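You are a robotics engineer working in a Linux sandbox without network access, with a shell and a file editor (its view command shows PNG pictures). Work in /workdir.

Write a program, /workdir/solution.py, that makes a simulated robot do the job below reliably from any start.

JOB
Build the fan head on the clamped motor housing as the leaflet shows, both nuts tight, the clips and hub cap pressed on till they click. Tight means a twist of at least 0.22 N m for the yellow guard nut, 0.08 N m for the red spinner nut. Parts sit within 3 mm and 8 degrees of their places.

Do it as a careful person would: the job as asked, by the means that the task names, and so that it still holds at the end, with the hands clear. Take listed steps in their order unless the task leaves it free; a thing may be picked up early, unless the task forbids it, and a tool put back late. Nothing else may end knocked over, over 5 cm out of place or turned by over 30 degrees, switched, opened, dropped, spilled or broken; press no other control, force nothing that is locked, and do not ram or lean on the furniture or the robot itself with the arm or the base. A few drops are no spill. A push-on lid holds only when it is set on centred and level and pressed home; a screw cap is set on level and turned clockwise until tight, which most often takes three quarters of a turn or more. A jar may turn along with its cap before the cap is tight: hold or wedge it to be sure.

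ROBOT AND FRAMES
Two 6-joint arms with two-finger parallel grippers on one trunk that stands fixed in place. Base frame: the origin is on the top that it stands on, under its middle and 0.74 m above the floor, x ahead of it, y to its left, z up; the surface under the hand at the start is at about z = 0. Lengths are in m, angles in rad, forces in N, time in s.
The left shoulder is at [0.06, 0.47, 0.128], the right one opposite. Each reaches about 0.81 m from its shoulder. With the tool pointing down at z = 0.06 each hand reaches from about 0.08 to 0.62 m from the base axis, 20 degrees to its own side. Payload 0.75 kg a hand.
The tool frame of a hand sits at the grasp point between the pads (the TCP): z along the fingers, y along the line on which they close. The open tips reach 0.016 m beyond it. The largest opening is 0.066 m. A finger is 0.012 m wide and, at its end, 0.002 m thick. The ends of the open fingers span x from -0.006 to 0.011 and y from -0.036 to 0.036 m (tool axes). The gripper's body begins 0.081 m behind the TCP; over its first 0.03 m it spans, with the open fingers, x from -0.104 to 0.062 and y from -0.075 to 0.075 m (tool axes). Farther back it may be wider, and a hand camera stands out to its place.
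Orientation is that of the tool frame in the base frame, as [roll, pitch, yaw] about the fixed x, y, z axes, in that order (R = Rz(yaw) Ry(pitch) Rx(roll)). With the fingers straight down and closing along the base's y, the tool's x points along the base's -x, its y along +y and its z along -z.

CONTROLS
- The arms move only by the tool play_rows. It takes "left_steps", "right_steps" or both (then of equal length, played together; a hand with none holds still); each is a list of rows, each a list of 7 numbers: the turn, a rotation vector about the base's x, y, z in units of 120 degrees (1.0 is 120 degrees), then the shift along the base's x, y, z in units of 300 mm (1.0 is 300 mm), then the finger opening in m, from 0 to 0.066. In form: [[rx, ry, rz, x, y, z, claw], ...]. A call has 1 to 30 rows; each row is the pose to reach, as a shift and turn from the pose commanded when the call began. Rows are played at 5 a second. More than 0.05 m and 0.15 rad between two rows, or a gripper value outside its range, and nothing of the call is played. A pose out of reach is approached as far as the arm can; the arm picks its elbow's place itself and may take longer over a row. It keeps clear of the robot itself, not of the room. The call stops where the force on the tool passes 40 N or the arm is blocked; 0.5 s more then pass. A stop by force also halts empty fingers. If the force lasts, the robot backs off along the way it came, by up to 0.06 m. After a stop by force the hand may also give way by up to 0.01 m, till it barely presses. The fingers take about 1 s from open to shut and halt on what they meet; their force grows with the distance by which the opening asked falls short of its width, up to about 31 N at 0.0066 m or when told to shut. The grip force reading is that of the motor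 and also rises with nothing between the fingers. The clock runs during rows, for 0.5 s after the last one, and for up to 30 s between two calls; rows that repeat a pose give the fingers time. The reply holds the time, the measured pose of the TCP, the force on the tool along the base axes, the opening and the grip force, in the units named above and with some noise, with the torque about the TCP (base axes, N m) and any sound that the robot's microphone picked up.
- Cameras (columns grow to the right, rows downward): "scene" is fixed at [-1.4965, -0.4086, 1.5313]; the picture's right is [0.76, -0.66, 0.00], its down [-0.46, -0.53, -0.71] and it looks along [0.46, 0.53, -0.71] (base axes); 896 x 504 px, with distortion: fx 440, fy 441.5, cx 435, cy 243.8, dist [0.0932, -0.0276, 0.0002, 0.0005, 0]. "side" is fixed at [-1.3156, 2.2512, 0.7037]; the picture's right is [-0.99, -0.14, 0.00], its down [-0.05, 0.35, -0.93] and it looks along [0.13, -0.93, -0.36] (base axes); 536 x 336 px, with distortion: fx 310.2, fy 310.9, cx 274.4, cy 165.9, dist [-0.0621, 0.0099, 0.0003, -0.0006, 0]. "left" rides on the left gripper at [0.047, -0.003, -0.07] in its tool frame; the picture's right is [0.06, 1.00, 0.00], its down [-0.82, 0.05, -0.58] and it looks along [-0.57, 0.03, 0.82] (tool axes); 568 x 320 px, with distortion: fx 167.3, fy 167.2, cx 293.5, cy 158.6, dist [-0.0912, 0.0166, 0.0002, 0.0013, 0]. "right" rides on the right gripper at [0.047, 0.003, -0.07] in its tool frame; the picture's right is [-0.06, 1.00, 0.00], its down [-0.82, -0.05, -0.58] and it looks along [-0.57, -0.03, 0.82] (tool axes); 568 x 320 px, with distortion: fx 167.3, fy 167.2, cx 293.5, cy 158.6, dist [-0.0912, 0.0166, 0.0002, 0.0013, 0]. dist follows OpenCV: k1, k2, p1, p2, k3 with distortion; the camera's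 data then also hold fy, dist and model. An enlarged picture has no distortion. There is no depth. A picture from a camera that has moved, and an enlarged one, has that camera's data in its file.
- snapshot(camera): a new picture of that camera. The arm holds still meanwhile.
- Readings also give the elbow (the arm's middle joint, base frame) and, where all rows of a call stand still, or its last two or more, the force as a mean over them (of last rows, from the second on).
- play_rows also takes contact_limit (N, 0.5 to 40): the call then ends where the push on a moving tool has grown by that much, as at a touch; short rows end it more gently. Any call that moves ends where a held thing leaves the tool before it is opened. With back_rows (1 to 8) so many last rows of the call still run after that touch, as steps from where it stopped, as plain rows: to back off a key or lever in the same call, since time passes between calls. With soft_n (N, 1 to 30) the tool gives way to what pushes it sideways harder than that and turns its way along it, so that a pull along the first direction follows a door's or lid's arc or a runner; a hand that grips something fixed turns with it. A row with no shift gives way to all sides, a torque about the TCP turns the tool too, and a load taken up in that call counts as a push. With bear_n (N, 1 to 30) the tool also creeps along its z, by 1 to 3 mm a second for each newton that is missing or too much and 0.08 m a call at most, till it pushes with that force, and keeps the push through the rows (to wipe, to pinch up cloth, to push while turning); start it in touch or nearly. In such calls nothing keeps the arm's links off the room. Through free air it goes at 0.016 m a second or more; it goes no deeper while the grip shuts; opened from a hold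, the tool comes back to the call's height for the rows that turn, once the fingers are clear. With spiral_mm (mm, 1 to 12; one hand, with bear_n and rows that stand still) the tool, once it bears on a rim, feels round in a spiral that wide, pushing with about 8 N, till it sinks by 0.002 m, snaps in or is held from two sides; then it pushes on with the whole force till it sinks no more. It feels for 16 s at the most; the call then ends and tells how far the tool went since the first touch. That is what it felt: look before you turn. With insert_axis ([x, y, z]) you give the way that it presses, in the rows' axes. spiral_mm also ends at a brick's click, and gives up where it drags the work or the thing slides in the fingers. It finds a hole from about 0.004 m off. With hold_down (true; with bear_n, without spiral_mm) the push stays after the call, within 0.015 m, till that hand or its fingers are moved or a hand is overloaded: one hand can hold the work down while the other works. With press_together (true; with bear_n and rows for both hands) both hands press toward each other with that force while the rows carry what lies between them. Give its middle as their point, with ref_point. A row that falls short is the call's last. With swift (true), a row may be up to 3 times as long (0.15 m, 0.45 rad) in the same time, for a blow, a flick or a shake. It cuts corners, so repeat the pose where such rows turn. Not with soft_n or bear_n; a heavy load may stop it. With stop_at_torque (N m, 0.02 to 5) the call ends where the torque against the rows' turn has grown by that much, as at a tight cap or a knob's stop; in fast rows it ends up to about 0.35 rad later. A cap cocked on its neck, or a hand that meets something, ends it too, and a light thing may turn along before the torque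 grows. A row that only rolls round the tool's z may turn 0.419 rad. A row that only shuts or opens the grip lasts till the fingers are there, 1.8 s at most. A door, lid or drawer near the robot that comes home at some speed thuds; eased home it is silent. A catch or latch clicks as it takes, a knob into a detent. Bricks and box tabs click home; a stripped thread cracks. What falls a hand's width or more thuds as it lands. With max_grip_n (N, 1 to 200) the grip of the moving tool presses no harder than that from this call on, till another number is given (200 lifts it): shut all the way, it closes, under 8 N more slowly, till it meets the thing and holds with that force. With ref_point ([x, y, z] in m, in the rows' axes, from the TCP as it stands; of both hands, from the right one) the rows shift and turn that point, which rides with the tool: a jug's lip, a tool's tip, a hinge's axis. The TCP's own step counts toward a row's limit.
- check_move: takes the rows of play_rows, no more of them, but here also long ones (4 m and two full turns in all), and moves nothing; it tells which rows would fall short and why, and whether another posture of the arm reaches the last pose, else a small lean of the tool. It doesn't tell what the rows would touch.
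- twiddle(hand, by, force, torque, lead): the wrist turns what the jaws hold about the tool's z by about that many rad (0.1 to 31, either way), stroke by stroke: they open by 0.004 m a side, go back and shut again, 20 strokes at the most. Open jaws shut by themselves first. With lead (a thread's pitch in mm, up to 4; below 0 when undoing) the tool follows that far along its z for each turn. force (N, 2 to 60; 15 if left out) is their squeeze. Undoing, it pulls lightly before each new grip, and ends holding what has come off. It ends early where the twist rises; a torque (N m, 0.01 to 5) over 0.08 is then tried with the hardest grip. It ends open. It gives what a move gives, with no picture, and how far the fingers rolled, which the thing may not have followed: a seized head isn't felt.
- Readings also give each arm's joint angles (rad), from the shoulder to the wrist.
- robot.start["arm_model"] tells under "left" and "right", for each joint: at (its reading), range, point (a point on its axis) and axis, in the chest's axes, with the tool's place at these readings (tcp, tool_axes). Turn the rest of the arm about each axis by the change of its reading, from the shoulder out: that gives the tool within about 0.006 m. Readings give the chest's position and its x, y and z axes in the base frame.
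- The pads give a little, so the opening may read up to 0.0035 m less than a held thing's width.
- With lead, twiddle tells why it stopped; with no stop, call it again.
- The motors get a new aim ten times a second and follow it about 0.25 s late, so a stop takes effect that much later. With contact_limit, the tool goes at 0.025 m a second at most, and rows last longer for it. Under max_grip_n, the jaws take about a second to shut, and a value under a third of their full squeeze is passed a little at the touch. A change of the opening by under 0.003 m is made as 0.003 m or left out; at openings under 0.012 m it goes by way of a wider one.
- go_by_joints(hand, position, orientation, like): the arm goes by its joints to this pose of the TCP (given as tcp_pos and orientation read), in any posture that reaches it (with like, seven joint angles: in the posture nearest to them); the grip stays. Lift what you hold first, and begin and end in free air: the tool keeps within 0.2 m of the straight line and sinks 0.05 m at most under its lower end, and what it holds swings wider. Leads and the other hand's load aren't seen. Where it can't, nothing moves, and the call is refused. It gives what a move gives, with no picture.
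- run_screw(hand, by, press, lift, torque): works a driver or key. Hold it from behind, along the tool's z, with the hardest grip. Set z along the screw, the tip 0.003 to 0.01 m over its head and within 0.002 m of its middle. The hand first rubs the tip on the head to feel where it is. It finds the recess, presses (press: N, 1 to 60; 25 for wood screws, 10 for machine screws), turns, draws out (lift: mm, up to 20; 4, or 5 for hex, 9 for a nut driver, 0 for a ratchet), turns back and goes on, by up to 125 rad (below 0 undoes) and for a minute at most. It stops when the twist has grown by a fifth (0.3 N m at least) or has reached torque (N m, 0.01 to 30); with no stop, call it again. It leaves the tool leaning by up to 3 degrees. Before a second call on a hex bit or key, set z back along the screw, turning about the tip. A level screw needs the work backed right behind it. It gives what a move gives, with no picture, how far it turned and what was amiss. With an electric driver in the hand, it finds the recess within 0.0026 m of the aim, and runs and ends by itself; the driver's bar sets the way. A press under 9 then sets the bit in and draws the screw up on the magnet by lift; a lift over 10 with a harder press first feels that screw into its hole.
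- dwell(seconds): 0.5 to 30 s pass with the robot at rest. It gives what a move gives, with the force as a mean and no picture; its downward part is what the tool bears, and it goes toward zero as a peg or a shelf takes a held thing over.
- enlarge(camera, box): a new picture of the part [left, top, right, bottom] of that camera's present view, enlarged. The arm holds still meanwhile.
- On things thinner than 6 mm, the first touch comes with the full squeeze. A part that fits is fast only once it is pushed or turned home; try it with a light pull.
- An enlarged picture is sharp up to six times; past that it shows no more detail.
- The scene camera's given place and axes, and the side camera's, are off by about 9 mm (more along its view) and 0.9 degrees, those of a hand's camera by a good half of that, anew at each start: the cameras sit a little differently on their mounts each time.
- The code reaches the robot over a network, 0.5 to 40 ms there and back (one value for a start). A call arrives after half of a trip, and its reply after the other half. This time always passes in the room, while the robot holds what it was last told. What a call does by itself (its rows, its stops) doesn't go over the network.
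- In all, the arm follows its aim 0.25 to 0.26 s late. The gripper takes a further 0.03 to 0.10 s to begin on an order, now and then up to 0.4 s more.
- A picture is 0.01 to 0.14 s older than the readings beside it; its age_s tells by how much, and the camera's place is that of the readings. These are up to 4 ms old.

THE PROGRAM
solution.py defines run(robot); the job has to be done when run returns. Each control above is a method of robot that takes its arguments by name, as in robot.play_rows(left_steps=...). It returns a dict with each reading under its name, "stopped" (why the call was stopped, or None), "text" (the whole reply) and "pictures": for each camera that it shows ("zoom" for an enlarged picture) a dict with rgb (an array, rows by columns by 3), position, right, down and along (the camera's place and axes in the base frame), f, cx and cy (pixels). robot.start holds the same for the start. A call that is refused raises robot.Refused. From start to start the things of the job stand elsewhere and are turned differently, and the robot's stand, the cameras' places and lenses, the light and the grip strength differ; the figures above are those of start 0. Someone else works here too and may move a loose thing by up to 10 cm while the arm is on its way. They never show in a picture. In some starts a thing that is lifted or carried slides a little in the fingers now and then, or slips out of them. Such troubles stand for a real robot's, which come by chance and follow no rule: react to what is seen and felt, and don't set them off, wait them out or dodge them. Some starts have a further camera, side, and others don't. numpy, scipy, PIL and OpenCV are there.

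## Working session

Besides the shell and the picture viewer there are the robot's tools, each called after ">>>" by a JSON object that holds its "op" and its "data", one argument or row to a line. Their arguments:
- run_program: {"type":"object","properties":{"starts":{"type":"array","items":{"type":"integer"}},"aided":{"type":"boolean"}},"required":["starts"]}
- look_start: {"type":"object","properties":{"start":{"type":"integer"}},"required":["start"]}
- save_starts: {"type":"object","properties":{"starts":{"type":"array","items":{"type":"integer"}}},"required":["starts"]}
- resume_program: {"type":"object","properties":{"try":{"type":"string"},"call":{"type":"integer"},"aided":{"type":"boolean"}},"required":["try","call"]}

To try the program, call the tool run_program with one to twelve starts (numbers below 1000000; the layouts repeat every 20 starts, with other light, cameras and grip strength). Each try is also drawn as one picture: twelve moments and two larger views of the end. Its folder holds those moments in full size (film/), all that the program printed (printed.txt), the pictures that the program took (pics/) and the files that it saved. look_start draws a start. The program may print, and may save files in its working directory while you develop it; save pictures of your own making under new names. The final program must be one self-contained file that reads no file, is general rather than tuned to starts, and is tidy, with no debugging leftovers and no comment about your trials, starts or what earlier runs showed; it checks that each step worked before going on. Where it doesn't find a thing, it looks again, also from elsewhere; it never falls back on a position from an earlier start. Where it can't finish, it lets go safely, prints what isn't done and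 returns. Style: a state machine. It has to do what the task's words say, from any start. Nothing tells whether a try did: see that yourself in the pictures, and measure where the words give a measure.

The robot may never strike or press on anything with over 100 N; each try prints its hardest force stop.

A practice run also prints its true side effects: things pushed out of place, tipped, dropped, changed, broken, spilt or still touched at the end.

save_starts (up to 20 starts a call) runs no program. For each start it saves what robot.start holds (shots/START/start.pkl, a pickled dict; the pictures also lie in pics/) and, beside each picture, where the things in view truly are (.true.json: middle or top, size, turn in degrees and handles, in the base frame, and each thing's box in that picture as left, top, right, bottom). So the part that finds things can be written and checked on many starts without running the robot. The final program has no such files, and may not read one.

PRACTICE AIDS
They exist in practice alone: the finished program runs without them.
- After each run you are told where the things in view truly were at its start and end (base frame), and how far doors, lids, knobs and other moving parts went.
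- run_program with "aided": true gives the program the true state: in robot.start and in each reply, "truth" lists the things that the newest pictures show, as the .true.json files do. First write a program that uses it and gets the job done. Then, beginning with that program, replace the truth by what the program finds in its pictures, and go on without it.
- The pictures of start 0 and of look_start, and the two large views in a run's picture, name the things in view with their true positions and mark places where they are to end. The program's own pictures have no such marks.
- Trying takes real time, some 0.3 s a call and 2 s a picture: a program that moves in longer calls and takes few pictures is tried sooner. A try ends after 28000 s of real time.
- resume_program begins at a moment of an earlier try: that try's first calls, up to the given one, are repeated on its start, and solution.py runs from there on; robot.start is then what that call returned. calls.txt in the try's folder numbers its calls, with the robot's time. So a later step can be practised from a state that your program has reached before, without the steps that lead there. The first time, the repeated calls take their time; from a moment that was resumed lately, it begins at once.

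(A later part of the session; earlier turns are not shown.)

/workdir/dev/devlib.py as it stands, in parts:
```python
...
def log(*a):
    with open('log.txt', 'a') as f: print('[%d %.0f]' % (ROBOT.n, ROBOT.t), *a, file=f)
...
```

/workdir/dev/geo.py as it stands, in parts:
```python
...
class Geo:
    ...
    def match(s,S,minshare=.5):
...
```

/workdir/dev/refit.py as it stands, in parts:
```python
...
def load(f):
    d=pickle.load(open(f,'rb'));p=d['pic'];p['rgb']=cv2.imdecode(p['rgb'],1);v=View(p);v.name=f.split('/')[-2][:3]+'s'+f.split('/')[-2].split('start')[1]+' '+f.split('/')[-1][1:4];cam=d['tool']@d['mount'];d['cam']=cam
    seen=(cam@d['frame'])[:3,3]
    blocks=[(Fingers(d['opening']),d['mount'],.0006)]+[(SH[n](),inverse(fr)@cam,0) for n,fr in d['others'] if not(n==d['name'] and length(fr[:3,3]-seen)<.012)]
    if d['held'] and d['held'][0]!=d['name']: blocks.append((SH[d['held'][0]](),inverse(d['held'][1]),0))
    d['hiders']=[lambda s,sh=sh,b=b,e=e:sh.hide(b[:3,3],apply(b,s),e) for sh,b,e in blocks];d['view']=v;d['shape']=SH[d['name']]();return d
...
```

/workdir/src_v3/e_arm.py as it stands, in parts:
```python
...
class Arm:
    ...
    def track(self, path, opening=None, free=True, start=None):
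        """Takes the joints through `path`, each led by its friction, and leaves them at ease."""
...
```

View /tmp/g.jpg

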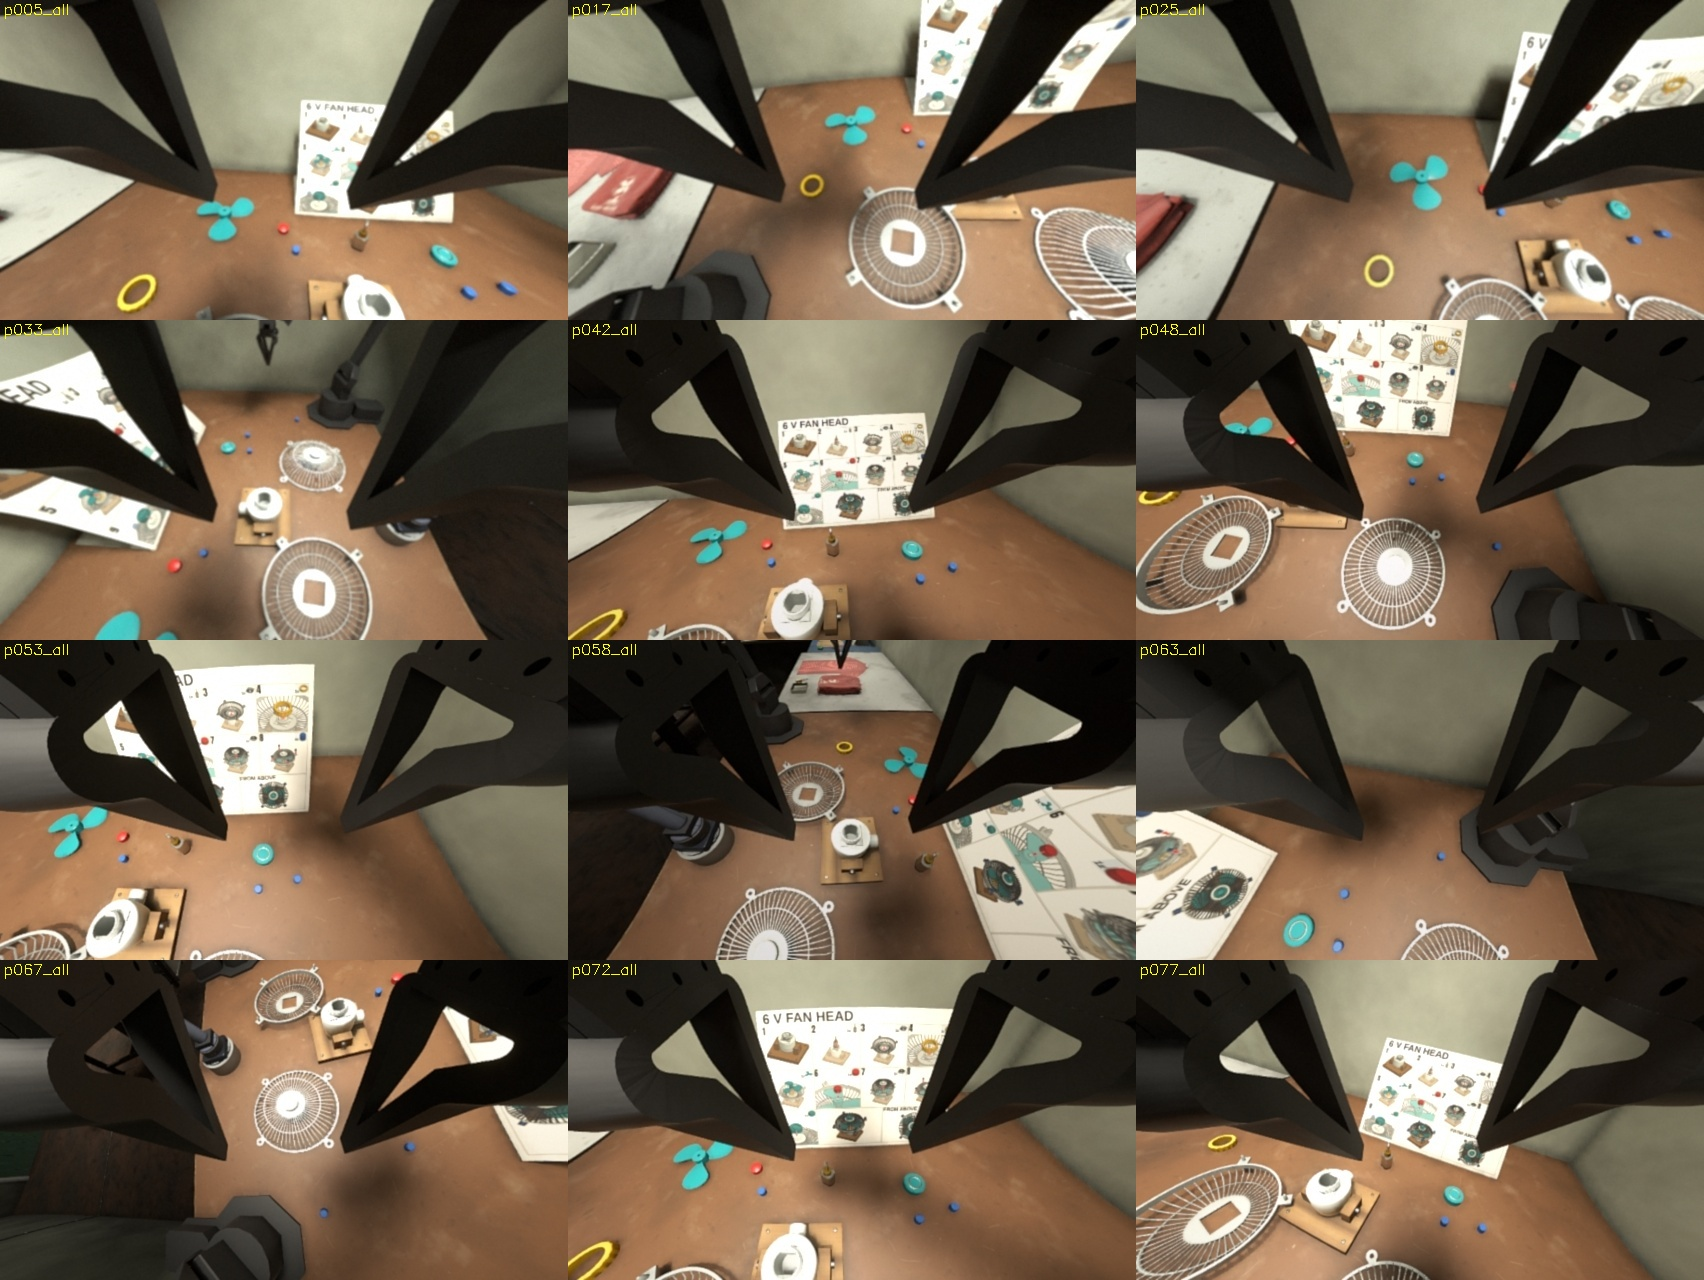

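```bash
cd /workdir; cat > /tmp/st.py <<'E'
import glob,re,collections
import numpy as np
d=collections.defaultdict(list)
for f in sorted(glob.glob('runs/04[2-6]_*/log.txt')):
    for l in open(f):
        m=re.match(r'\[(\d+) \d+\] spot ([a-z ]+) ((?:\d\.\d\d )+)n (\d+)/(\d+) moved \[(.*)\]',l)
        if m:
            s=max(map(float,m.group(3).split()))
            d[m.group(2)].append((s,f.split('/')[1],m.group(1),m.group(4),m.group(5),m.group(6)))
for k,v in d.items():
    a=np.array([x[0] for x in v])
    print(k,np.histogram(a,bins=[0,.4,.5,.55,.6,.65,.7,.75,.8,.85,.9,1.01])[0])
for k in ('white front guard','grey rear guard','motor housing'):
    print(k)
    for x in sorted(d[k]):
        if 0.5<x[0]<0.86: print('  ',x)
E
python3 /tmp/st.py; grep -n "sure\|certain\|convincing" src/*.py
```

```text
leaflet [ 3  0  1  0  3  0  1  2  0 10 46]
motor housing [89  5  3  0  1  0  0  1  5  7 52]
white front guard [174   3   2   3   0   1   0   0   0   3  62]
grey rear guard [349   9   2   0   0   0   0   1   0   0  64]
teal rotor [ 0  0  0  0  0  0  0  0  0  7 54]
fan motor [79  0  0  0  0  2  1  3  7 18 28]
red spinner nut [14  0  1  0  0  0  3  1  0  2 53]
blue guard clip [ 28   2   0   0   0   0   1   6  30 105 125]
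yellow guard nut [ 3  0  0  0  0  0  0  2  5 13 44]
teal hub cap [30  0  0  0  0  0  2 15 18 19  7]
white front guard
   (0.51, '045_start118', '21', '85', '166', '  2.6  -3.5   5.  -21.4  11.2 -99.2')
   (0.53, '045_start103', '16', '40', '142', '-5.8 -2.  30.5 77.6  2.4 84.2')
   (0.56, '043_start91', '34', '67', '160', '-17.8  -5.   23.  -23.   11.  122.8')
   (0.58, '043_start91', '45', '66', '140', ' 28.5 -13.1   7.7 -23.5 -10.1  66. ')
   (0.59, '044_start103', '16', '44', '141', '-6.6 -5.9 36.  91.3  2.9 98.1')
   (0.67, '046_start132', '21', '97', '171', '  2.5   4.6  22.2 -34.1  32.  136.2')
grey rear guard
   (0.52, '043_start91', '15', '69', '220', ' -34.   -26.    10.3    9.8    8.7 -156.2')
   (0.54, '045_start118', '24', '125', '232', '   0.1   -4.4  -17.   -26.3  -29.7 -127.9')
   (0.79, '043_start91', '37', '144', '232', ' -2.1   1.2  -7.6   6.4 -17.2  99.8')
motor housing
   (0.52, '043_start91', '30', '42', '81', ' 10.  -19.8 -21.6  39.9  24.4 243.7')
   (0.52, '045_start118', '7', '27', '88', '  21.7    5.9   -2.4    4.4    5.5 -119.4')
   (0.53, '046_start132', '26', '34', '102', '   1.2  -16.7   -0.8    4.6   -0.5 -143.2')
   (0.62, '042_start82', '7', '57', '92', '  1.1   3.6   2.8   4.9   3.2 360.8')
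   (0.78, '046_start129', '7', '28', '103', ' -7.9  -4.6  -2.2   1.8  -7.3 338.6')
   (0.82, '045_start118', '52', '62', '109', ' -3.9   2.   -1.7  17.7   1.3 335.8')
   (0.83, '043_start90', '7', '38', '94', '  7.1   4.4  -6.8   1.8 -18.4  43.4')
   (0.83, '043_start92', '7', '45', '95', '  0.4  -1.   -3.5   5.5  -2.5 322.7')
   (0.83, '046_start132', '7', '34', '95', ' -0.7   0.2  -3.7   4.   -8.1 -34.8')
   (0.84, '046_start131', '7', '74', '89', '  5.   -7.2  -3.4  10.4  -6.6 -52.6')
src/b_shapes.py:137:    sure = 0.65         # the share of its edges that has to fit for it to be known by them
src/b_shapes.py:389:    size, rough, sure = 0.25, 0.001, 0.82
src/c_fit.py:104:    def convincing(self):
src/c_fit.py:108:    def certain(self):
src/c_fit.py:110:        return self.share > self.shape.sure and self.count > 0.4 * self.drawn
src/d_world.py:102:        """Where the view should show the thing, and how uncertain that is."""
src/g_eyes.py:5:    """Finds and measures things with the hand cameras."""
src/g_eyes.py:42:        return [sighting for sighting in sightings if sighting.convincing]
src/g_eyes.py:49:        """Measures a resting part from where the hand is; tells whether it was seen where it should be."""
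src/g_eyes.py:89:        if not best.certain:
src/g_eyes.py:94:        """Measures the held part anew; of the ways in which it may have moved, a later one has to fit clearly better."""
src/g_eyes.py:119:            if best and best.certain:
src/i_job.py:62:        """Measures the newest large thing of the fan, or the pin that a clip is to go on, from where the hand is."""
src/i_job.py:67:        """Measures the pin afresh, as the guards can turn a little, with the held clip out of the line of sight."""
src/i_job.py:110:        return self.measure if due is self.front and move.station.seat else self.approach
src/i_job.py:112:    def measure(self):
src/i_job.py:123:        """Comes down to just above the part, and makes sure on the way that it is still there."""
```

```bash
cd /workdir; cat src/c_fit.py
```

```text
# ---------------------------------------------------------------- fitting shapes to pictures

def colour_map(rgb, kind):
    """Per pixel, how much there is of what an edge of this kind encloses."""
    if kind == 'any':
        return np.log(rgb + 15)
    if kind == 'white':
        return np.log(rgb[..., 2] + 25)
    if kind == 'bright':
        return np.log(rgb.sum(-1) / 3 + 20) * 1.5
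    if kind == 'dark':
        return -np.log(rgb.max(-1) + 15)
    if kind == 'pale':
        return colour_map(rgb, 'grey') * np.clip((rgb.min(-1) - 50) / 35, 0, 1) * np.clip(2 - 2 * colour_map(rgb, 'teal'), 0, 1)
    red, green, blue = np.moveaxis(rgb / (rgb.sum(-1, keepdims=True) + 15), -1, 0)
    amount, low, high = {
        'blue': lambda: (blue - np.maximum(red, green), -0.05, 0.16),
        'teal': lambda: (np.minimum(green, blue) - red, -0.08, 0.12),
        'red': lambda: (red - green - 1.5 * np.abs(green - blue), 0.06, 0.34),
        'grey': lambda: (blue - red, -0.19, -0.05),
        'yellow': lambda: (np.minimum(red, green) - blue, 0.11, 0.26),
        'brass': lambda: (np.minimum(red, green) - blue, 0.10, 0.24)}[kind]()
    return np.clip((amount - low) / (high - low), 0, 1)


def drop(inner, outer, kind):
    """How well two values of a colour map, on either side of an edge, suit an edge of this kind."""
    return 0.7 * np.linalg.norm(inner - outer, axis=-1) if kind == 'any' else inner - outer


class Edges:
    """The edge points of a shape that a view should show, with the shape at `frame` in the camera's axes."""

    def __init__(self, view, shape, frame, hiders=()):
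        eye = inverse(frame)[:3, 3]
        outline = Outline(eye)
        shape.draw(outline)
        points, along, outward, kinds, seen = outline.arrays()
        spots = apply(frame, points)
        seen = seen & ~behind_cylinders(shape.solids, eye, points)
        self.drawn = int(seen.sum())
        seen &= spots[:, 2] > 0.4 * np.abs(spots[:, :2]).max(1)
        for hider in hiders:
            seen &= ~hider(spots)
        self.index = np.flatnonzero(seen & view.inside(view.project(spots), 4))
        self.points, self.kinds = points[self.index], kinds[self.index]
        self.pixels = view.project(spots[self.index])
        tangent = view.project(apply(frame, self.points + along[self.index] * 1e-4)) - self.pixels
        normal = tangent[:, ::-1] * [1, -1] / (np.linalg.norm(tangent, axis=1)[:, None] + 1e-12)
        outer = view.project(apply(frame, self.points + outward[self.index] * 1e-4)) - self.pixels
        self.normals = normal * np.where(np.sum(normal * outer, 1) < 0, -1, 1)[:, None]
        self.motion = np.stack([view.project(apply(nudged(frame, step * 1e-4), self.points)) - self.pixels
                                for step in np.eye(6)], -1) / 1e-4
        self.slopes = np.einsum('ij,ijk->ik', self.normals, self.motion)

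    def __len__(self):
        return len(self.index)

    def agreement(self, view, steps, blur):
        """For each candidate step of the shape, how well the picture's edges lie under the outline."""
        total = np.zeros(len(steps))
        for kind in set(self.kinds):
            mine = self.kinds == kind
            image = view.smoothed(kind, blur)
            spots = self.pixels[mine] + np.einsum('ijk,lk->lij', self.motion[mine], steps)
            reach = self.normals[mine] * max(1.5, 1.2 * blur)
            drops = drop(view.sample(spots - reach, image), view.sample(spots + reach, image), kind)
            total += (np.tanh(drops / 0.3) * view.inside(spots)).sum(1)
        return total / len(self)

    def locate(self, view, reach):
        """Offsets along the normals at which the picture has these edges, and which were found."""
        offsets = np.arange(-reach - 4, reach + 4.01, 0.5)
        across = self.normals[:, ::-1] * [1, -1]
        spots = self.pixels[:, None] + offsets[:, None] * self.normals[:, None]
        profiles = sum(view.sample(spots + shift * across[:, None]) for shift in (-1.5, -0.5, 0.5, 1.5)) / 4
        drops = np.zeros((len(self), len(offsets) - 16))
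        for kind in set(self.kinds):
            amounts = colour_map(profiles[self.kinds == kind], kind)
            drops[self.kinds == kind] = drop(amounts[:, 5:-11], amounts[:, 11:-5], kind)
        best = np.argmax(np.tanh(drops / 0.6) * np.exp(-0.35 * (offsets[8:-8] / reach) ** 2), 1)
        rows = np.arange(len(self))
        window = profiles[rows[:, None], best[:, None] + np.arange(17)]
        contrast = window[:, 3] - window[:, 13]
        levels = np.einsum('ijk,ik->ij', window, contrast)
        slope = (levels[:, :-2] - levels[:, 2:])[:, 3:12]
        weight = np.maximum(slope - 0.5 * slope.max(1, keepdims=True), 0) + 1e-9
        found = (drops[rows, best] > 0.1) & (best > 0) & (best < drops.shape[1] - 1)
        return offsets[8 + best] + weight @ np.arange(-2, 2.01, 0.5) / weight.sum(1), found


class Sighting:
    """A shape fitted to one view: its frame in the camera's axes, and what the edges tell about it."""

    def __init__(self, view, shape, guess, spread, hiders=()):
        self.view, self.shape, self.frame = view, shape, guess
        self.share, self.count, self.drawn = 0.0, 0, 0
        self.information, self.pull = np.zeros((6, 6)), np.zeros(6)
        self.search(spread, hiders)
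        self.refine(guess, np.linalg.inv(spread + 1e-12 * np.eye(6)), hiders)

    @property
    def convincing(self):
        return self.share > 0.55 and self.count >= 14

    @property
    def certain(self):
        """Good enough to tell a thing that was not known to be there."""
        return self.share > self.shape.sure and self.count > 0.4 * self.drawn

    def search(self, spread, hiders):
        """Coarse to fine, along the few motions that shift the outline most."""
        for _ in range(6):
            edges = Edges(self.view, self.shape, self.frame, hiders)
            if len(edges) < 6:
                return
            root = np.linalg.cholesky(spread + 1e-14 * np.eye(6))
            _, sizes, modes = np.linalg.svd(edges.slopes @ root / math.sqrt(len(edges)), full_matrices=False)
            if sizes[0] < 0.8:
                return
            blur = 1.0
            while np.prod(2 * np.floor(3 * sizes / blur) + 1) > 4000:
                blur *= math.sqrt(2)
            ticks = [np.arange(-(3 * size // blur), 3 * size // blur + 1) * blur / max(size, 1e-9) for size in sizes]
            grid = np.stack(np.meshgrid(*ticks), -1).reshape(-1, 6)
            grid = grid[np.sum(grid ** 2, 1) <= 11]
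            steps = grid @ modes @ root.T
            score = edges.agreement(self.view, steps, blur) - 0.004 * np.sum(grid ** 2, 1)
            self.frame = nudged(self.frame, steps[np.argmax(score)])
            if blur == 1.0:
                return
            left = root @ modes.T * np.minimum(1, 0.8 * blur / np.maximum(sizes, 1e-9))
            spread = left @ left.T

    def refine(self, guess, stiffness, hiders):
        for reach, tolerance in ((5, 3.0), (3, 2.0), (3, 1.5), (2.5, 1.5)):
            edges = Edges(self.view, self.shape, self.frame, hiders)
            if len(edges) < 6:
                return
            offsets, found = edges.locate(self.view, reach)
            so_far, step = step_between(guess, self.frame), np.zeros(6)
            for _ in range(4):
                misses = offsets - edges.slopes @ step
                weights = found * np.maximum(1 - (misses / tolerance) ** 2, 0) ** 2
                weighted = edges.slopes.T * weights / EDGE_NOISE ** 2 * min(1.0, 60 / len(edges))
                information = weighted @ edges.slopes
                step = np.linalg.solve(information + stiffness, weighted @ offsets - stiffness @ so_far)
            self.frame = nudged(self.frame, step)
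        misses = offsets - edges.slopes @ step
        good = found & (np.abs(misses) < 1.2)
        self.edges, self.offsets, self.good = edges, offsets, good
        self.count, self.share, self.drawn = int(good.sum()), float(good.mean()), edges.drawn
        self.information, self.pull = information, weighted @ misses


class Chart:
    """The bench top seen from above, for finding where a picture hints at a shape."""
    CELL = 0.003
    X, Y = np.meshgrid(np.arange(-0.12, 0.74, CELL), np.arange(-0.62, 0.62, CELL), indexing='ij')

    def __init__(self, view, cue, hiders):
        spots = apply(inverse(view.camera), np.c_[self.X.ravel(), self.Y.ravel(), np.full(self.X.size, cue.height)])
        pixels = view.project(spots)
        seen = (spots[:, 2] > 0.5 * np.abs(spots[:, :2]).max(1)) & view.inside(pixels)
        for hider in hiders:
            seen[seen] = ~hider(spots[seen])
        seen = seen.reshape(self.X.shape).astype(np.float32)
        amount = view.sample(pixels.reshape(*self.X.shape, 2), view.smoothed(cue.kind, 0.5)) * seen
        ticks = np.arange(-84, 85) * self.CELL
        self.score = np.zeros(self.X.shape)
        for area, weight in cue.stencil(*np.meshgrid(ticks, ticks, indexing='ij')):
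            kernel = (area / area.sum()).astype(np.float32)
            cover, total = (cv2.filter2D(image, -1, kernel, borderType=cv2.BORDER_CONSTANT) for image in (seen, amount))
            self.score += np.where(cover > 0.5, weight * total / np.maximum(cover, 0.5), -1)

    def peaks(self, apart, least=0.22):
        """The best places, best first."""
        score = self.score.copy()
        while score.max() > least:
            best = np.unravel_index(np.argmax(score), score.shape)
            yield self.X[best], self.Y[best]
            score[np.hypot(self.X - self.X[best], self.Y - self.Y[best]) < apart] = 0
```

```bash
cd /workdir; ls dev; cat dev/mk.sh; cat dev/tr.py; ls runs/046_start132 | grep -v "^p[0-9]"; grep -h "out of reach" runs/04[2-6]_*/log.txt | wc -l; grep -l "out of reach" runs/04[0-6]_*/log.txt
```

```text
a.png
a2.py
a3.py
a4.py
b.png
ba.py
ba1.pkl
ba2.pkl
ba2.py
ck.py
cover.py
devlib.py
e1.py
e2.py
e3.py
e4.py
e5.py
e6.py
e7.py
e8.py
ed.py
f1.py
f2.py
g1.py
g2.py
g3.py
geo.pkl
geo.py
grid.py
h1.py
h2.py
h3.py
kin.py
lay.py
lay2.py
lays.py
lg.sh
lin.pkl
lin.py
lin2.py
m0.png
m1.png
m2.png
m3.png
mk.sh
mkx.sh
mont.py
o1.txt
o2.txt
off.py
ortho.py
pin.py
pin2.py
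plot.py
presses.py
refit.py
s.sh
screws.py
see.sh
sim.py
simall.sh
sum.py
sv.py
t.py
tamps.py
tcam.py
tr.py
tune.py
x1.py
x2.py
x3.py
x4.py
x5.py
x6.py
xlib.py
xp.py
# usage: mk.sh [checkpoint-path]
cd /workdir; (cat src/*.py dev/devlib.py dev/x4.py; echo "RESUME = '$1'") > solution.py; python3 -c "import solution"
import sys,pickle,numpy as np
np.set_printoptions(precision=1,suppress=True,linewidth=200)
import glob
d=glob.glob('/workdir/runs/'+sys.argv[1]+'*')[0];a,b=map(int,sys.argv[2:4])
f=open(d+'/track.pkl','rb')
while 1:
    try:r=pickle.load(f)
    except EOFError:break
    if a<=r['n']<=b: print(r['n'],r['side'][0],len(r['path']),'F' if r['free'] else '-','want',(r['path'][-1]-r['q0'])*1e3,'err',(r['q']-r['path'][-1])*1e3,'give',r['give'][:5]*1e3)
calls.txt
film
film.png
log.txt
pics
printed.txt
s001_fingersf.jpg
s001_fingersf.pkl
s002_fingersf.jpg
s002_fingersf.pkl
s006_leafletl.jpg
s006_leafletl.pkl
s007_housingm.jpg
s007_housingm.pkl
s008_housingm.jpg
s008_housingm.pkl
s009_housingm.jpg
s009_housingm.pkl
s010_guardw.jpg
s010_guardw.pkl
s011_guardw.jpg
s011_guardw.pkl
s012_guardw.jpg
s012_guardw.pkl
s013_guardg.jpg
s013_guardg.pkl
s014_guardg.jpg
s014_guardg.pkl
s015_guardg.jpg
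s015_guardg.pkl
s018_housingm.jpg
s018_housingm.pkl
s019_housingm.jpg
s019_housingm.pkl
s020_housingm.jpg
s020_housingm.pkl
s021_guardw.jpg
s021_guardw.pkl
s022_guardg.jpg
s022_guardg.pkl
s023_guardg.jpg
s023_guardg.pkl
s026_housingm.jpg
s026_housingm.pkl
s027_housingm.jpg
s027_housingm.pkl
s028_housingm.jpg
s028_housingm.pkl
s029_guardg.jpg
s029_guardg.pkl
s030_guardg.jpg
s030_guardg.pkl
s031_guardg.jpg
s031_guardg.pkl
s034_housingm.jpg
s034_housingm.pkl
s035_housingm.jpg
s035_housingm.pkl
s036_housingm.jpg
s036_housingm.pkl
s037_guardg.jpg
s037_guardg.pkl
s038_guardg.jpg
s038_guardg.pkl
s039_guardg.jpg
s039_guardg.pkl
s043_housingm.jpg
s043_housingm.pkl
s044_guardg.jpg
s044_guardg.pkl
s045_guardg.jpg
s045_guardg.pkl
s046_guardg.jpg
s046_guardg.pkl
s049_guardg.jpg
s049_guardg.pkl
s050_guardg.jpg
s050_guardg.pkl
s051_guardg.jpg
s051_guardg.pkl
s054_guardg.jpg
s054_guardg.pkl
s055_guardg.jpg
s055_guardg.pkl
s056_guardg.jpg
s056_guardg.pkl
s059_guardg.jpg
s059_guardg.pkl
s060_guardg.jpg
s060_guardg.pkl
s061_guardg.jpg
s061_guardg.pkl
s064_guardg.jpg
s064_guardg.pkl
s065_guardg.jpg
s065_guardg.pkl
s068_guardg.jpg
s068_guardg.pkl
s069_guardg.jpg
s069_guardg.pkl
s070_guardg.jpg
s070_guardg.pkl
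s073_guardg.jpg
s073_guardg.pkl
s074_guardg.jpg
s074_guardg.pkl
s075_guardg.jpg
s075_guardg.pkl
s078_guardg.jpg
s078_guardg.pkl
s079_guardg.jpg
s079_guardg.pkl
s083_guardg.jpg
s083_guardg.pkl
s084_guardg.jpg
s084_guardg.pkl
s086_fingersf.jpg
s086_fingersf.pkl
s088_fingersf.jpg
s088_fingersf.pkl
s089_fingersf.jpg
s089_fingersf.pkl
s092_fingersf.jpg
s092_fingersf.pkl
s095_guardg.jpg
s095_guardg.pkl
s096_guardg.jpg
s096_guardg.pkl
s097_guardg.jpg
s097_guardg.pkl
s100_guardg.jpg
s100_guardg.pkl
s101_guardg.jpg
s101_guardg.pkl
s102_guardg.jpg
s102_guardg.pkl
s105_guardg.jpg
s105_guardg.pkl
s106_guardg.jpg
s106_guardg.pkl
s107_guardg.jpg
s107_guardg.pkl
s110_guardg.jpg
s110_guardg.pkl
s111_guardg.jpg
s111_guardg.pkl
s112_guardg.jpg
s112_guardg.pkl
s116_guardg.jpg
s116_guardg.pkl
s117_guardg.jpg
s117_guardg.pkl
s118_guardg.jpg
s118_guardg.pkl
s121_guardg.jpg
s121_guardg.pkl
s122_guardg.jpg
s122_guardg.pkl
s123_guardg.jpg
s123_guardg.pkl
s126_guardg.jpg
s126_guardg.pkl
s129_guardg.jpg
s129_guardg.pkl
s130_guardg.jpg
s130_guardg.pkl
s131_guardg.jpg
s131_guardg.pkl
s134_guardg.jpg
s134_guardg.pkl
s135_guardg.jpg
s135_guardg.pkl
s137_fingersf.jpg
s137_fingersf.pkl
s139_fingersf.jpg
s139_fingersf.pkl
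s140_fingersf.jpg
s140_fingersf.pkl
s143_fingersf.jpg
s143_fingersf.pkl
s146_guardg.jpg
s146_guardg.pkl
s147_guardg.jpg
s147_guardg.pkl
s148_guardg.jpg
s148_guardg.pkl
s151_guardg.jpg
s151_guardg.pkl
s152_guardg.jpg
s152_guardg.pkl
s153_guardg.jpg
s153_guardg.pkl
s156_guardg.jpg
s156_guardg.pkl
s157_guardg.jpg
s157_guardg.pkl
s158_guardg.jpg
s158_guardg.pkl
s161_guardg.jpg
s161_guardg.pkl
s162_guardg.jpg
s162_guardg.pkl
s163_guardg.jpg
s163_guardg.pkl
s167_guardg.jpg
s167_guardg.pkl
s168_guardg.jpg
s168_guardg.pkl
s169_guardg.jpg
s169_guardg.pkl
s172_guardg.jpg
s172_guardg.pkl
s173_guardg.jpg
s173_guardg.pkl
s174_guardg.jpg
s174_guardg.pkl
s177_guardg.jpg
s177_guardg.pkl
s180_guardg.jpg
s180_guardg.pkl
s181_guardg.jpg
s181_guardg.pkl
s182_guardg.jpg
s182_guardg.pkl
s185_guardg.jpg
s185_guardg.pkl
s186_guardg.jpg
s186_guardg.pkl
s188_fingersf.jpg
s188_fingersf.pkl
s190_fingersf.jpg
s190_fingersf.pkl
s191_fingersf.jpg
s191_fingersf.pkl
s194_fingersf.jpg
s194_fingersf.pkl
s197_guardg.jpg
s197_guardg.pkl
s198_guardg.jpg
s198_guardg.pkl
s199_guardg.jpg
s199_guardg.pkl
s202_guardg.jpg
s202_guardg.pkl
s203_guardg.jpg
s203_guardg.pkl
s204_guardg.jpg
s204_guardg.pkl
s207_guardg.jpg
s207_guardg.pkl
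s208_guardg.jpg
s208_guardg.pkl
s209_guardg.jpg
s209_guardg.pkl
s212_guardg.jpg
s212_guardg.pkl
s213_guardg.jpg
s213_guardg.pkl
s214_guardg.jpg
s214_guardg.pkl
s218_guardg.jpg
s218_guardg.pkl
s219_guardg.jpg
s219_guardg.pkl
s220_guardg.jpg
s220_guardg.pkl
s223_guardg.jpg
s223_guardg.pkl
s224_guardg.jpg
s224_guardg.pkl
s225_guardg.jpg
s225_guardg.pkl
s228_guardg.jpg
s228_guardg.pkl
s231_guardg.jpg
s231_guardg.pkl
s232_guardg.jpg
s232_guardg.pkl
s233_guardg.jpg
s233_guardg.pkl
s236_guardg.jpg
s236_guardg.pkl
s237_guardg.jpg
s237_guardg.pkl
s239_fingersf.jpg
s239_fingersf.pkl
s241_fingersf.jpg
s241_fingersf.pkl
s242_fingersf.jpg
s242_fingersf.pkl
s245_fingersf.jpg
s245_fingersf.pkl
s248_guardg.jpg
s248_guardg.pkl
s249_guardg.jpg
s249_guardg.pkl
s250_guardg.jpg
s250_guardg.pkl
s253_guardg.jpg
s253_guardg.pkl
s254_guardg.jpg
s254_guardg.pkl
s255_guardg.jpg
s255_guardg.pkl
s258_guardg.jpg
s258_guardg.pkl
s259_guardg.jpg
s259_guardg.pkl
s260_guardg.jpg
s260_guardg.pkl
s263_guardg.jpg
s263_guardg.pkl
s264_guardg.jpg
s264_guardg.pkl
s265_guardg.jpg
s265_guardg.pkl
s269_guardg.jpg
s269_guardg.pkl
s270_guardg.jpg
s270_guardg.pkl
s271_guardg.jpg
s271_guardg.pkl
s274_guardg.jpg
s274_guardg.pkl
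s275_guardg.jpg
s275_guardg.pkl
s276_guardg.jpg
s276_guardg.pkl
s279_guardg.jpg
s279_guardg.pkl
s282_guardg.jpg
s282_guardg.pkl
s283_guardg.jpg
s283_guardg.pkl
s284_guardg.jpg
s284_guardg.pkl
s287_guardg.jpg
s287_guardg.pkl
s288_guardg.jpg
s288_guardg.pkl
s290_fingersf.jpg
s290_fingersf.pkl
s292_fingersf.jpg
s292_fingersf.pkl
s293_fingersf.jpg
s293_fingersf.pkl
s296_fingersf.jpg
s296_fingersf.pkl
s299_guardg.jpg
s299_guardg.pkl
s300_guardg.jpg
s300_guardg.pkl
s301_guardg.jpg
s301_guardg.pkl
s304_guardg.jpg
s304_guardg.pkl
s305_guardg.jpg
s305_guardg.pkl
s306_guardg.jpg
s306_guardg.pkl
s309_guardg.jpg
s309_guardg.pkl
s310_guardg.jpg
s310_guardg.pkl
s311_guardg.jpg
s311_guardg.pkl
s314_guardg.jpg
s314_guardg.pkl
s315_guardg.jpg
s315_guardg.pkl
s316_guardg.jpg
s316_guardg.pkl
s320_guardg.jpg
s320_guardg.pkl
s321_guardg.jpg
s321_guardg.pkl
s322_guardg.jpg
s322_guardg.pkl
s325_guardg.jpg
s325_guardg.pkl
s326_guardg.jpg
s326_guardg.pkl
s327_guardg.jpg
s327_guardg.pkl
s330_guardg.jpg
s330_guardg.pkl
s333_guardg.jpg
s333_guardg.pkl
s334_guardg.jpg
s334_guardg.pkl
s335_guardg.jpg
s335_guardg.pkl
s338_guardg.jpg
s338_guardg.pkl
s339_guardg.jpg
s339_guardg.pkl
solution.py
track.pkl
6
runs/046_start132/log.txt
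```

```bash
cd /workdir; cat src/a_base.py; sed -n 278,305p src/e_arm.py; sed -n 1,25p src/i_job.py
```

```text
import functools
import itertools
import math
import operator

import cv2
import numpy as np

UP = np.array([0.0, 0.0, 1.0])
JOINTS = [0, 1, 3, 4, 5, 6]
EDGE_NOISE = 0.8    # px
RATING = operator.itemgetter(0)


# ---------------------------------------------------------------- poses

def turn(vector):
    return cv2.Rodrigues(np.asarray(vector, float))[0]


def turn_vector(matrix):
    return cv2.Rodrigues(np.ascontiguousarray(matrix))[0].ravel()


def pose(position=(0, 0, 0), rotation=None):
    result = np.eye(4)
    result[:3, 3] = position
    if rotation is not None:
        result[:3, :3] = rotation
    return result


def level_pose(x, y, z, yaw=0.0):
    return pose((x, y, z), turn(UP * yaw))


def inverse(frame):
    back = frame[:3, :3].T
    return pose(-back @ frame[:3, 3], back)


def apply(frame, points):
    return np.asarray(points, float) @ frame[:3, :3].T + frame[:3, 3]


def nudged(frame, step):
    """The frame after a step (shift, turn) given in its own axes."""
    return frame @ pose(step[:3], turn(step[3:]))


def step_between(first, second):
    relative = inverse(first) @ second
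    return np.r_[relative[:3, 3], turn_vector(relative[:3, :3])]


def cross_matrix(v):
    return np.array([[0, -v[2], v[1]], [v[2], 0, -v[0]], [-v[1], v[0], 0]])


def carry_step(frame):
    """Matrix that restates a small step, given in a frame's own axes, in its parent's axes."""
    result = np.zeros((6, 6))
    result[:3, :3] = result[3:, 3:] = frame[:3, :3]
    result[:3, 3:] = cross_matrix(frame[:3, 3]) @ frame[:3, :3]
    return result


def yaw_of(frame):
    return math.atan2(frame[1, 0], frame[0, 0])


def wrap(angle, period=2 * math.pi):
    return (angle + period / 2) % period - period / 2


def heading(angle):
    return np.array([math.cos(angle), math.sin(angle), 0.0])


def length(vector):
    return float(np.linalg.norm(vector))


def box_distance(*beyond):
    """Distance from a box, given by how far points lie beyond its faces along each axis."""
    return np.sqrt(sum(np.maximum(axis, 0) ** 2 for axis in beyond)) + np.minimum(functools.reduce(np.maximum, beyond), 0)


def pointing_down(yaw):
    """Tool axes with the fingers straight down and the camera looking towards `yaw`."""
    return turn(UP * yaw) @ np.diag([-1.0, 1.0, -1.0])


def camera_pose(picture):
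    axes = np.array([picture['right'], picture['down'], picture['along']]).T
    return pose(picture['position'], turn(turn_vector(axes)))


def tool_reading(reply, side):
    roll, pitch, yaw = reply[side + '_orientation']
    axes = turn([0, 0, yaw]) @ turn([0, pitch, 0]) @ turn([roll, 0, 0])
    return pose(reply[side + '_tcp_pos'], axes)


class Chain:
    """Kinematics of one arm."""

    def __init__(self, start, side):
        model = start['arm_model'][side]
        chest = np.array(start['chest position'])
        self.at = np.array(model['at'])[JOINTS]
        self.limits = np.array(model['range'])[JOINTS]
        self.points = np.array(model['point'])[JOINTS] + chest
        axes = np.array(model['axis'])[JOINTS]
        self.axes = axes / np.linalg.norm(axes, axis=1)[:, None]
        self.tool = pose(np.array(model['tcp']) + chest, turn(turn_vector(np.array(model['tool_axes']).T)))
        self.shoulder = self.points[1]

    def forward(self, angles):
        """Tool pose, its Jacobian (base axes, about the TCP) and the joints' places."""
        rotation, shift = np.eye(3), np.zeros(3)
        axes, points = np.empty((6, 3)), np.empty((6, 3))
        for i in range(6):
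            axes[i] = rotation @ self.axes[i]
            points[i] = rotation @ self.points[i] + shift
            rotation = rotation @ turn(self.axes[i] * (angles[i] - self.at[i]))
            shift = points[i] - rotation @ self.points[i]
        tool = pose(shift, rotation) @ self.tool
        arms = tool[:3, 3] - points
        sweeps = axes[:, [1, 2, 0]] * arms[:, [2, 0, 1]] - axes[:, [2, 0, 1]] * arms[:, [1, 2, 0]]
        return tool, np.vstack([sweeps.T, axes.T]), points

    def solve(self, tool, angles):
        """Joint angles near `angles` that give the tool pose, or None."""
        angles = np.array(angles, float)
        for _ in range(40):
            now, jacobian, _ = self.forward(angles)
            miss = np.r_[tool[:3, 3] - now[:3, 3], turn_vector(tool[:3, :3] @ now[:3, :3].T)]
            if np.abs(miss).max() < 2e-5:
                return angles
            step = np.linalg.solve(jacobian.T @ jacobian + 1e-6 * np.eye(6), jacobian.T @ miss)
            angles += step * min(1.0, 0.4 / np.abs(step).max())
        return None


class View:
    """One picture of a hand camera, with the motor angles at which it was taken."""

    def __init__(self, picture, calibration=None, angles=None, opening=None):
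        self.rgb = np.asarray(picture['rgb'], np.float32)
        self.height, self.width = self.rgb.shape[:2]
        self.focal = np.array([picture['f'], picture.get('fy', picture['f'])])
        self.centre = np.array([picture['cx'], picture['cy']])
        self.dist = picture.get('dist')
        self.calibration, self.angles, self.opening = calibration, angles, opening
        self.maps = {}

    @property
    def camera(self):
        return self.calibration.tool(self.angles) @ self.calibration.mount

    def project(self, points):
        """Pixels of points given in the camera's axes."""
        flat = points[..., :2] / np.maximum(points[..., 2:], 1e-3)
        if self.dist is not None:
            k1, k2, p1, p2, _ = self.dist
            a, b = flat[..., 0], flat[..., 1]
            r2 = a * a + b * b
            gain = 1 + k1 * r2 + k2 * r2 * r2
            flat = np.stack([a * gain + 2 * p1 * a * b + p2 * (r2 + 2 * a * a),
                             b * gain + p1 * (r2 + 2 * b * b) + 2 * p2 * a * b], -1)
        return flat * self.focal + self.centre

    def rays(self, pixels):
        """Directions, in the camera's axes, of the given pixels."""
        pixels = np.asarray(pixels, float)
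        flat = (pixels - self.centre) / self.focal
        ones = np.ones(flat.shape[:-1] + (1,))
        for _ in range(0 if self.dist is None else 12):
            flat = flat + (pixels - self.project(np.concatenate([flat, ones], -1))) / self.focal
        return np.concatenate([flat, ones], -1)

    def inside(self, pixels, margin=0.0):
        u, v = pixels[..., 0], pixels[..., 1]
        return (u >= margin) & (v >= margin) & (u <= self.width - 1 - margin) & (v <= self.height - 1 - margin)

    def sample(self, pixels, image=None):
        pixels = np.clip(pixels, -1e4, 1e4).astype(np.float32)
        return cv2.remap(self.rgb if image is None else image, pixels[..., 0], pixels[..., 1],
                         cv2.INTER_LINEAR, borderMode=cv2.BORDER_REPLICATE)

    def smoothed(self, kind, blur=1.0):
        if kind not in self.maps:
            self.maps[kind] = colour_map(cv2.GaussianBlur(self.rgb, (0, 0), 0.7), kind).astype(np.float32)
        return cv2.GaussianBlur(self.maps[kind], (0, 0), 0.6 * blur)
        """A picture, enlarged by `zoom` at most, that takes in the given pixels."""
        size = np.array([self.lens.width, self.lens.height], float)
        low, high = np.clip(pixels.min(0), 0, size), np.clip(pixels.max(0), 0, size)
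        span = size * np.clip((1.08 * (high - low) / size).max(), 1 / np.clip(zoom, 1, 6), 1)
        corner = np.clip((low + high - span) / 2, 0, size - span)
        return self.picture(np.r_[corner, corner + span])

# ---------------------------------------------------------------- the job

class Job:
    """The state machine: each state is a method that does one step, checks it and returns the next state."""
    ATTEMPTS = 8        # troubles and detours allowed for one part
    STROKE = 2.6        # the wrist rolls from minus this to plus this

    def __init__(self, robot):
        self.leaflet, self.housing = Part(Leaflet()), Part(Housing())
        motor, self.rear = Part(Motor(), 1, self.housing), Part(RearGuard(), 2, self.housing)
        rotor, self.front = Part(Rotor(), 4, motor), Part(FrontGuard(), 6, self.rear)
        self.pins = [Part(Pin(), 2, self.rear, (quarter + 0.5) * math.pi / 2) for quarter in range(4)]
        self.parts = [motor, self.rear, Part(GuardNut(), 3, self.housing), rotor, Part(SpinnerNut(), 5, rotor), self.front,
                      *(Part(Clip(), 7, pin) for pin in self.pins), Part(HubCap(), 8, self.front)]
        self.landmarks = [self.housing, self.rear, rotor, self.front]
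        self.robot, self.bench = robot, Bench(robot, [self.leaflet, self.housing, *self.parts])
        self.eyes, self.planner = Eyes(self.bench), Planner(self.bench)
        self.uncalibrated = list(self.bench.arms)
        self.move, self.turned = None, np.eye(4)
        self.attempts = 0

    def run(self):
        state = self.survey
        while state:
```

```bash
cd /workdir; python3 - <<'E'
import pickle,numpy as np
np.set_printoptions(precision=3,suppress=True,linewidth=200)
f=open('runs/046_start132/track.pkl','rb')
while 1:
    try:r=pickle.load(f)
    except EOFError:break
    if 80<=r['n']<=88:
        print(r['n'],r['side'],len(r['path']),'q0',r['q0'],'q',r['q']);print(np.array(r['path'])[::2])
s=pickle.load(open('shots/0/start.pkl','rb'))
print(np.array(s['arm_model']['left']['range']))
E
grep -n "def angles_for" -A14 src/d_world.py; sed -n 80,88p runs/046_start132/calls.txt
```

```text
80 right 10 q0 [ 1.243 -0.082  1.549 -0.429  1.575  0.798] q [ 0.179 -0.312  1.955 -0.017  1.516  0.154]
[[ 1.138 -0.083  1.559 -0.378  1.61   0.73 ]
 [ 0.928 -0.094  1.598 -0.285  1.656  0.603]
 [ 0.717 -0.116  1.658 -0.201  1.679  0.479]
 [ 0.506 -0.166  1.752 -0.126  1.653  0.356]
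 [ 0.292 -0.284  1.909 -0.056  1.528  0.227]]
81 left 12 q0 [ 0.169 -0.334  1.901  0.058  1.572  0.104] q [ 0.543 -0.164  1.505  0.059  1.94   1.882]
[[ 0.201 -0.322  1.871  0.058  1.602  0.252]
 [ 0.263 -0.296  1.808  0.058  1.663  0.549]
 [ 0.326 -0.263  1.739  0.057  1.733  0.846]
 [ 0.389 -0.222  1.662  0.057  1.812  1.143]
 [ 0.452 -0.199  1.601  0.057  1.864  1.44 ]
 [ 0.516 -0.174  1.537  0.056  1.917  1.737]]
85 left 24 q0 [ 0.543 -0.164  1.505  0.059  1.94   1.882] q [ 0.792 -0.127  1.541  0.049  2.188 -0.648]
[[ 0.554 -0.162  1.504  0.058  1.953  1.769]
 [ 0.576 -0.158  1.503  0.058  1.979  1.543]
 [ 0.598 -0.154  1.503  0.058  2.004  1.317]
 [ 0.62  -0.15   1.503  0.057  2.028  1.092]
 [ 0.642 -0.146  1.504  0.057  2.052  0.866]
 [ 0.663 -0.143  1.506  0.056  2.075  0.64 ]
 [ 0.685 -0.14   1.508  0.056  2.098  0.415]
 [ 0.707 -0.137  1.512  0.055  2.12   0.189]
 [ 0.729 -0.134  1.516  0.055  2.142 -0.037]
 [ 0.751 -0.131  1.521  0.054  2.163 -0.262]
 [ 0.773 -0.129  1.526  0.054  2.183 -0.488]
 [ 0.795 -0.127  1.532  0.054  2.203 -0.714]]
87 left 13 q0 [ 0.792 -0.127  1.541  0.049  2.188 -0.648] q [ 1.069 -0.102  1.451  0.079  1.922  1.003]
[[ 0.815 -0.124  1.529  0.05   2.171 -0.519]
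 [ 0.859 -0.118  1.508  0.05   2.136 -0.262]
 [ 0.904 -0.114  1.489  0.051  2.1   -0.006]
 [ 0.949 -0.109  1.473  0.052  2.061  0.251]
 [ 0.994 -0.106  1.459  0.052  2.022  0.508]
 [ 1.039 -0.103  1.447  0.053  1.98   0.765]
 [ 1.084 -0.101  1.438  0.054  1.936  1.021]]
[[-3.054  3.054]
 [-1.815  1.222]
 [ 0.     0.   ]
 [ 0.035  3.107]
 [-3.054  3.054]
 [-1.833  2.199]
 [-3.054  3.054]]
54:    def angles_for(self, tool, near):
55-        angles = self.chain.solve(inverse(self.stand) @ tool, near + self.value[:6])
56-        return None if angles is None else angles - self.value[:6]
57-
58-    def camera(self, angles):
59-        """The camera's pose, and how it moves in its own axes with each of the unknowns."""
60-        tool, jacobian, _ = self.chain.forward(angles + self.value[:6])
61-        mount = self.mount
62-        camera = self.stand @ tool @ mount
63-        back = tool[:3, :3].T
64-        joints = carry_step(inverse(mount)) @ np.vstack([back @ jacobian[:3], back @ jacobian[3:]])
65-        stand = carry_step(inverse(camera) @ pose(self.chain.shoulder))[:, :5]
66-        return camera, np.hstack([joints, np.eye(6), stand])
67-
68-
80 74.0 s play_rows
81 78.0 s play_rows
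82 78.0 s snapshot
83 78.2 s enlarge
84 78.5 s enlarge
85 84.1 s play_rows
86 84.1 s enlarge
87 88.3 s play_rows
88 88.3 s enlarge
```

```bash
cd /workdir; grep -n "limits" src/*.py; python3 - <<'E'
import pickle,numpy as np,glob
np.set_printoptions(precision=3,suppress=True,linewidth=200)
A=[]
for d in sorted(glob.glob('runs/04[4-6]_*/track.pkl')):
    f=open(d,'rb');P=[]
    while 1:
        try:r=pickle.load(f)
        except EOFError:break
        P.append(np.array(r['path']))
    P=np.vstack(P);A.append(np.r_[P.min(0),P.max(0)])
A=np.array(A);print(A.min(0)[:6],A.max(0)[6:]);print(np.sort(A[:,10]))
E
```

```text
src/a_base.py:112:        self.limits = np.array(model['range'])[JOINTS]
[-0.128 -0.591  0.29  -0.771  0.353 -2.609] [1.96  1.046 2.654 0.55  2.215 2.626]
[1.839 1.842 1.847 1.853 1.855 1.859 1.859 1.866 1.869 1.872 1.878 1.886 1.89  1.899 1.902 1.906 1.91  1.911 1.912 1.929 1.93  1.932 1.939 1.939 1.94  1.944 1.945 2.001 2.023 2.029 2.049 2.096 2.11
 2.118 2.15  2.215]
```

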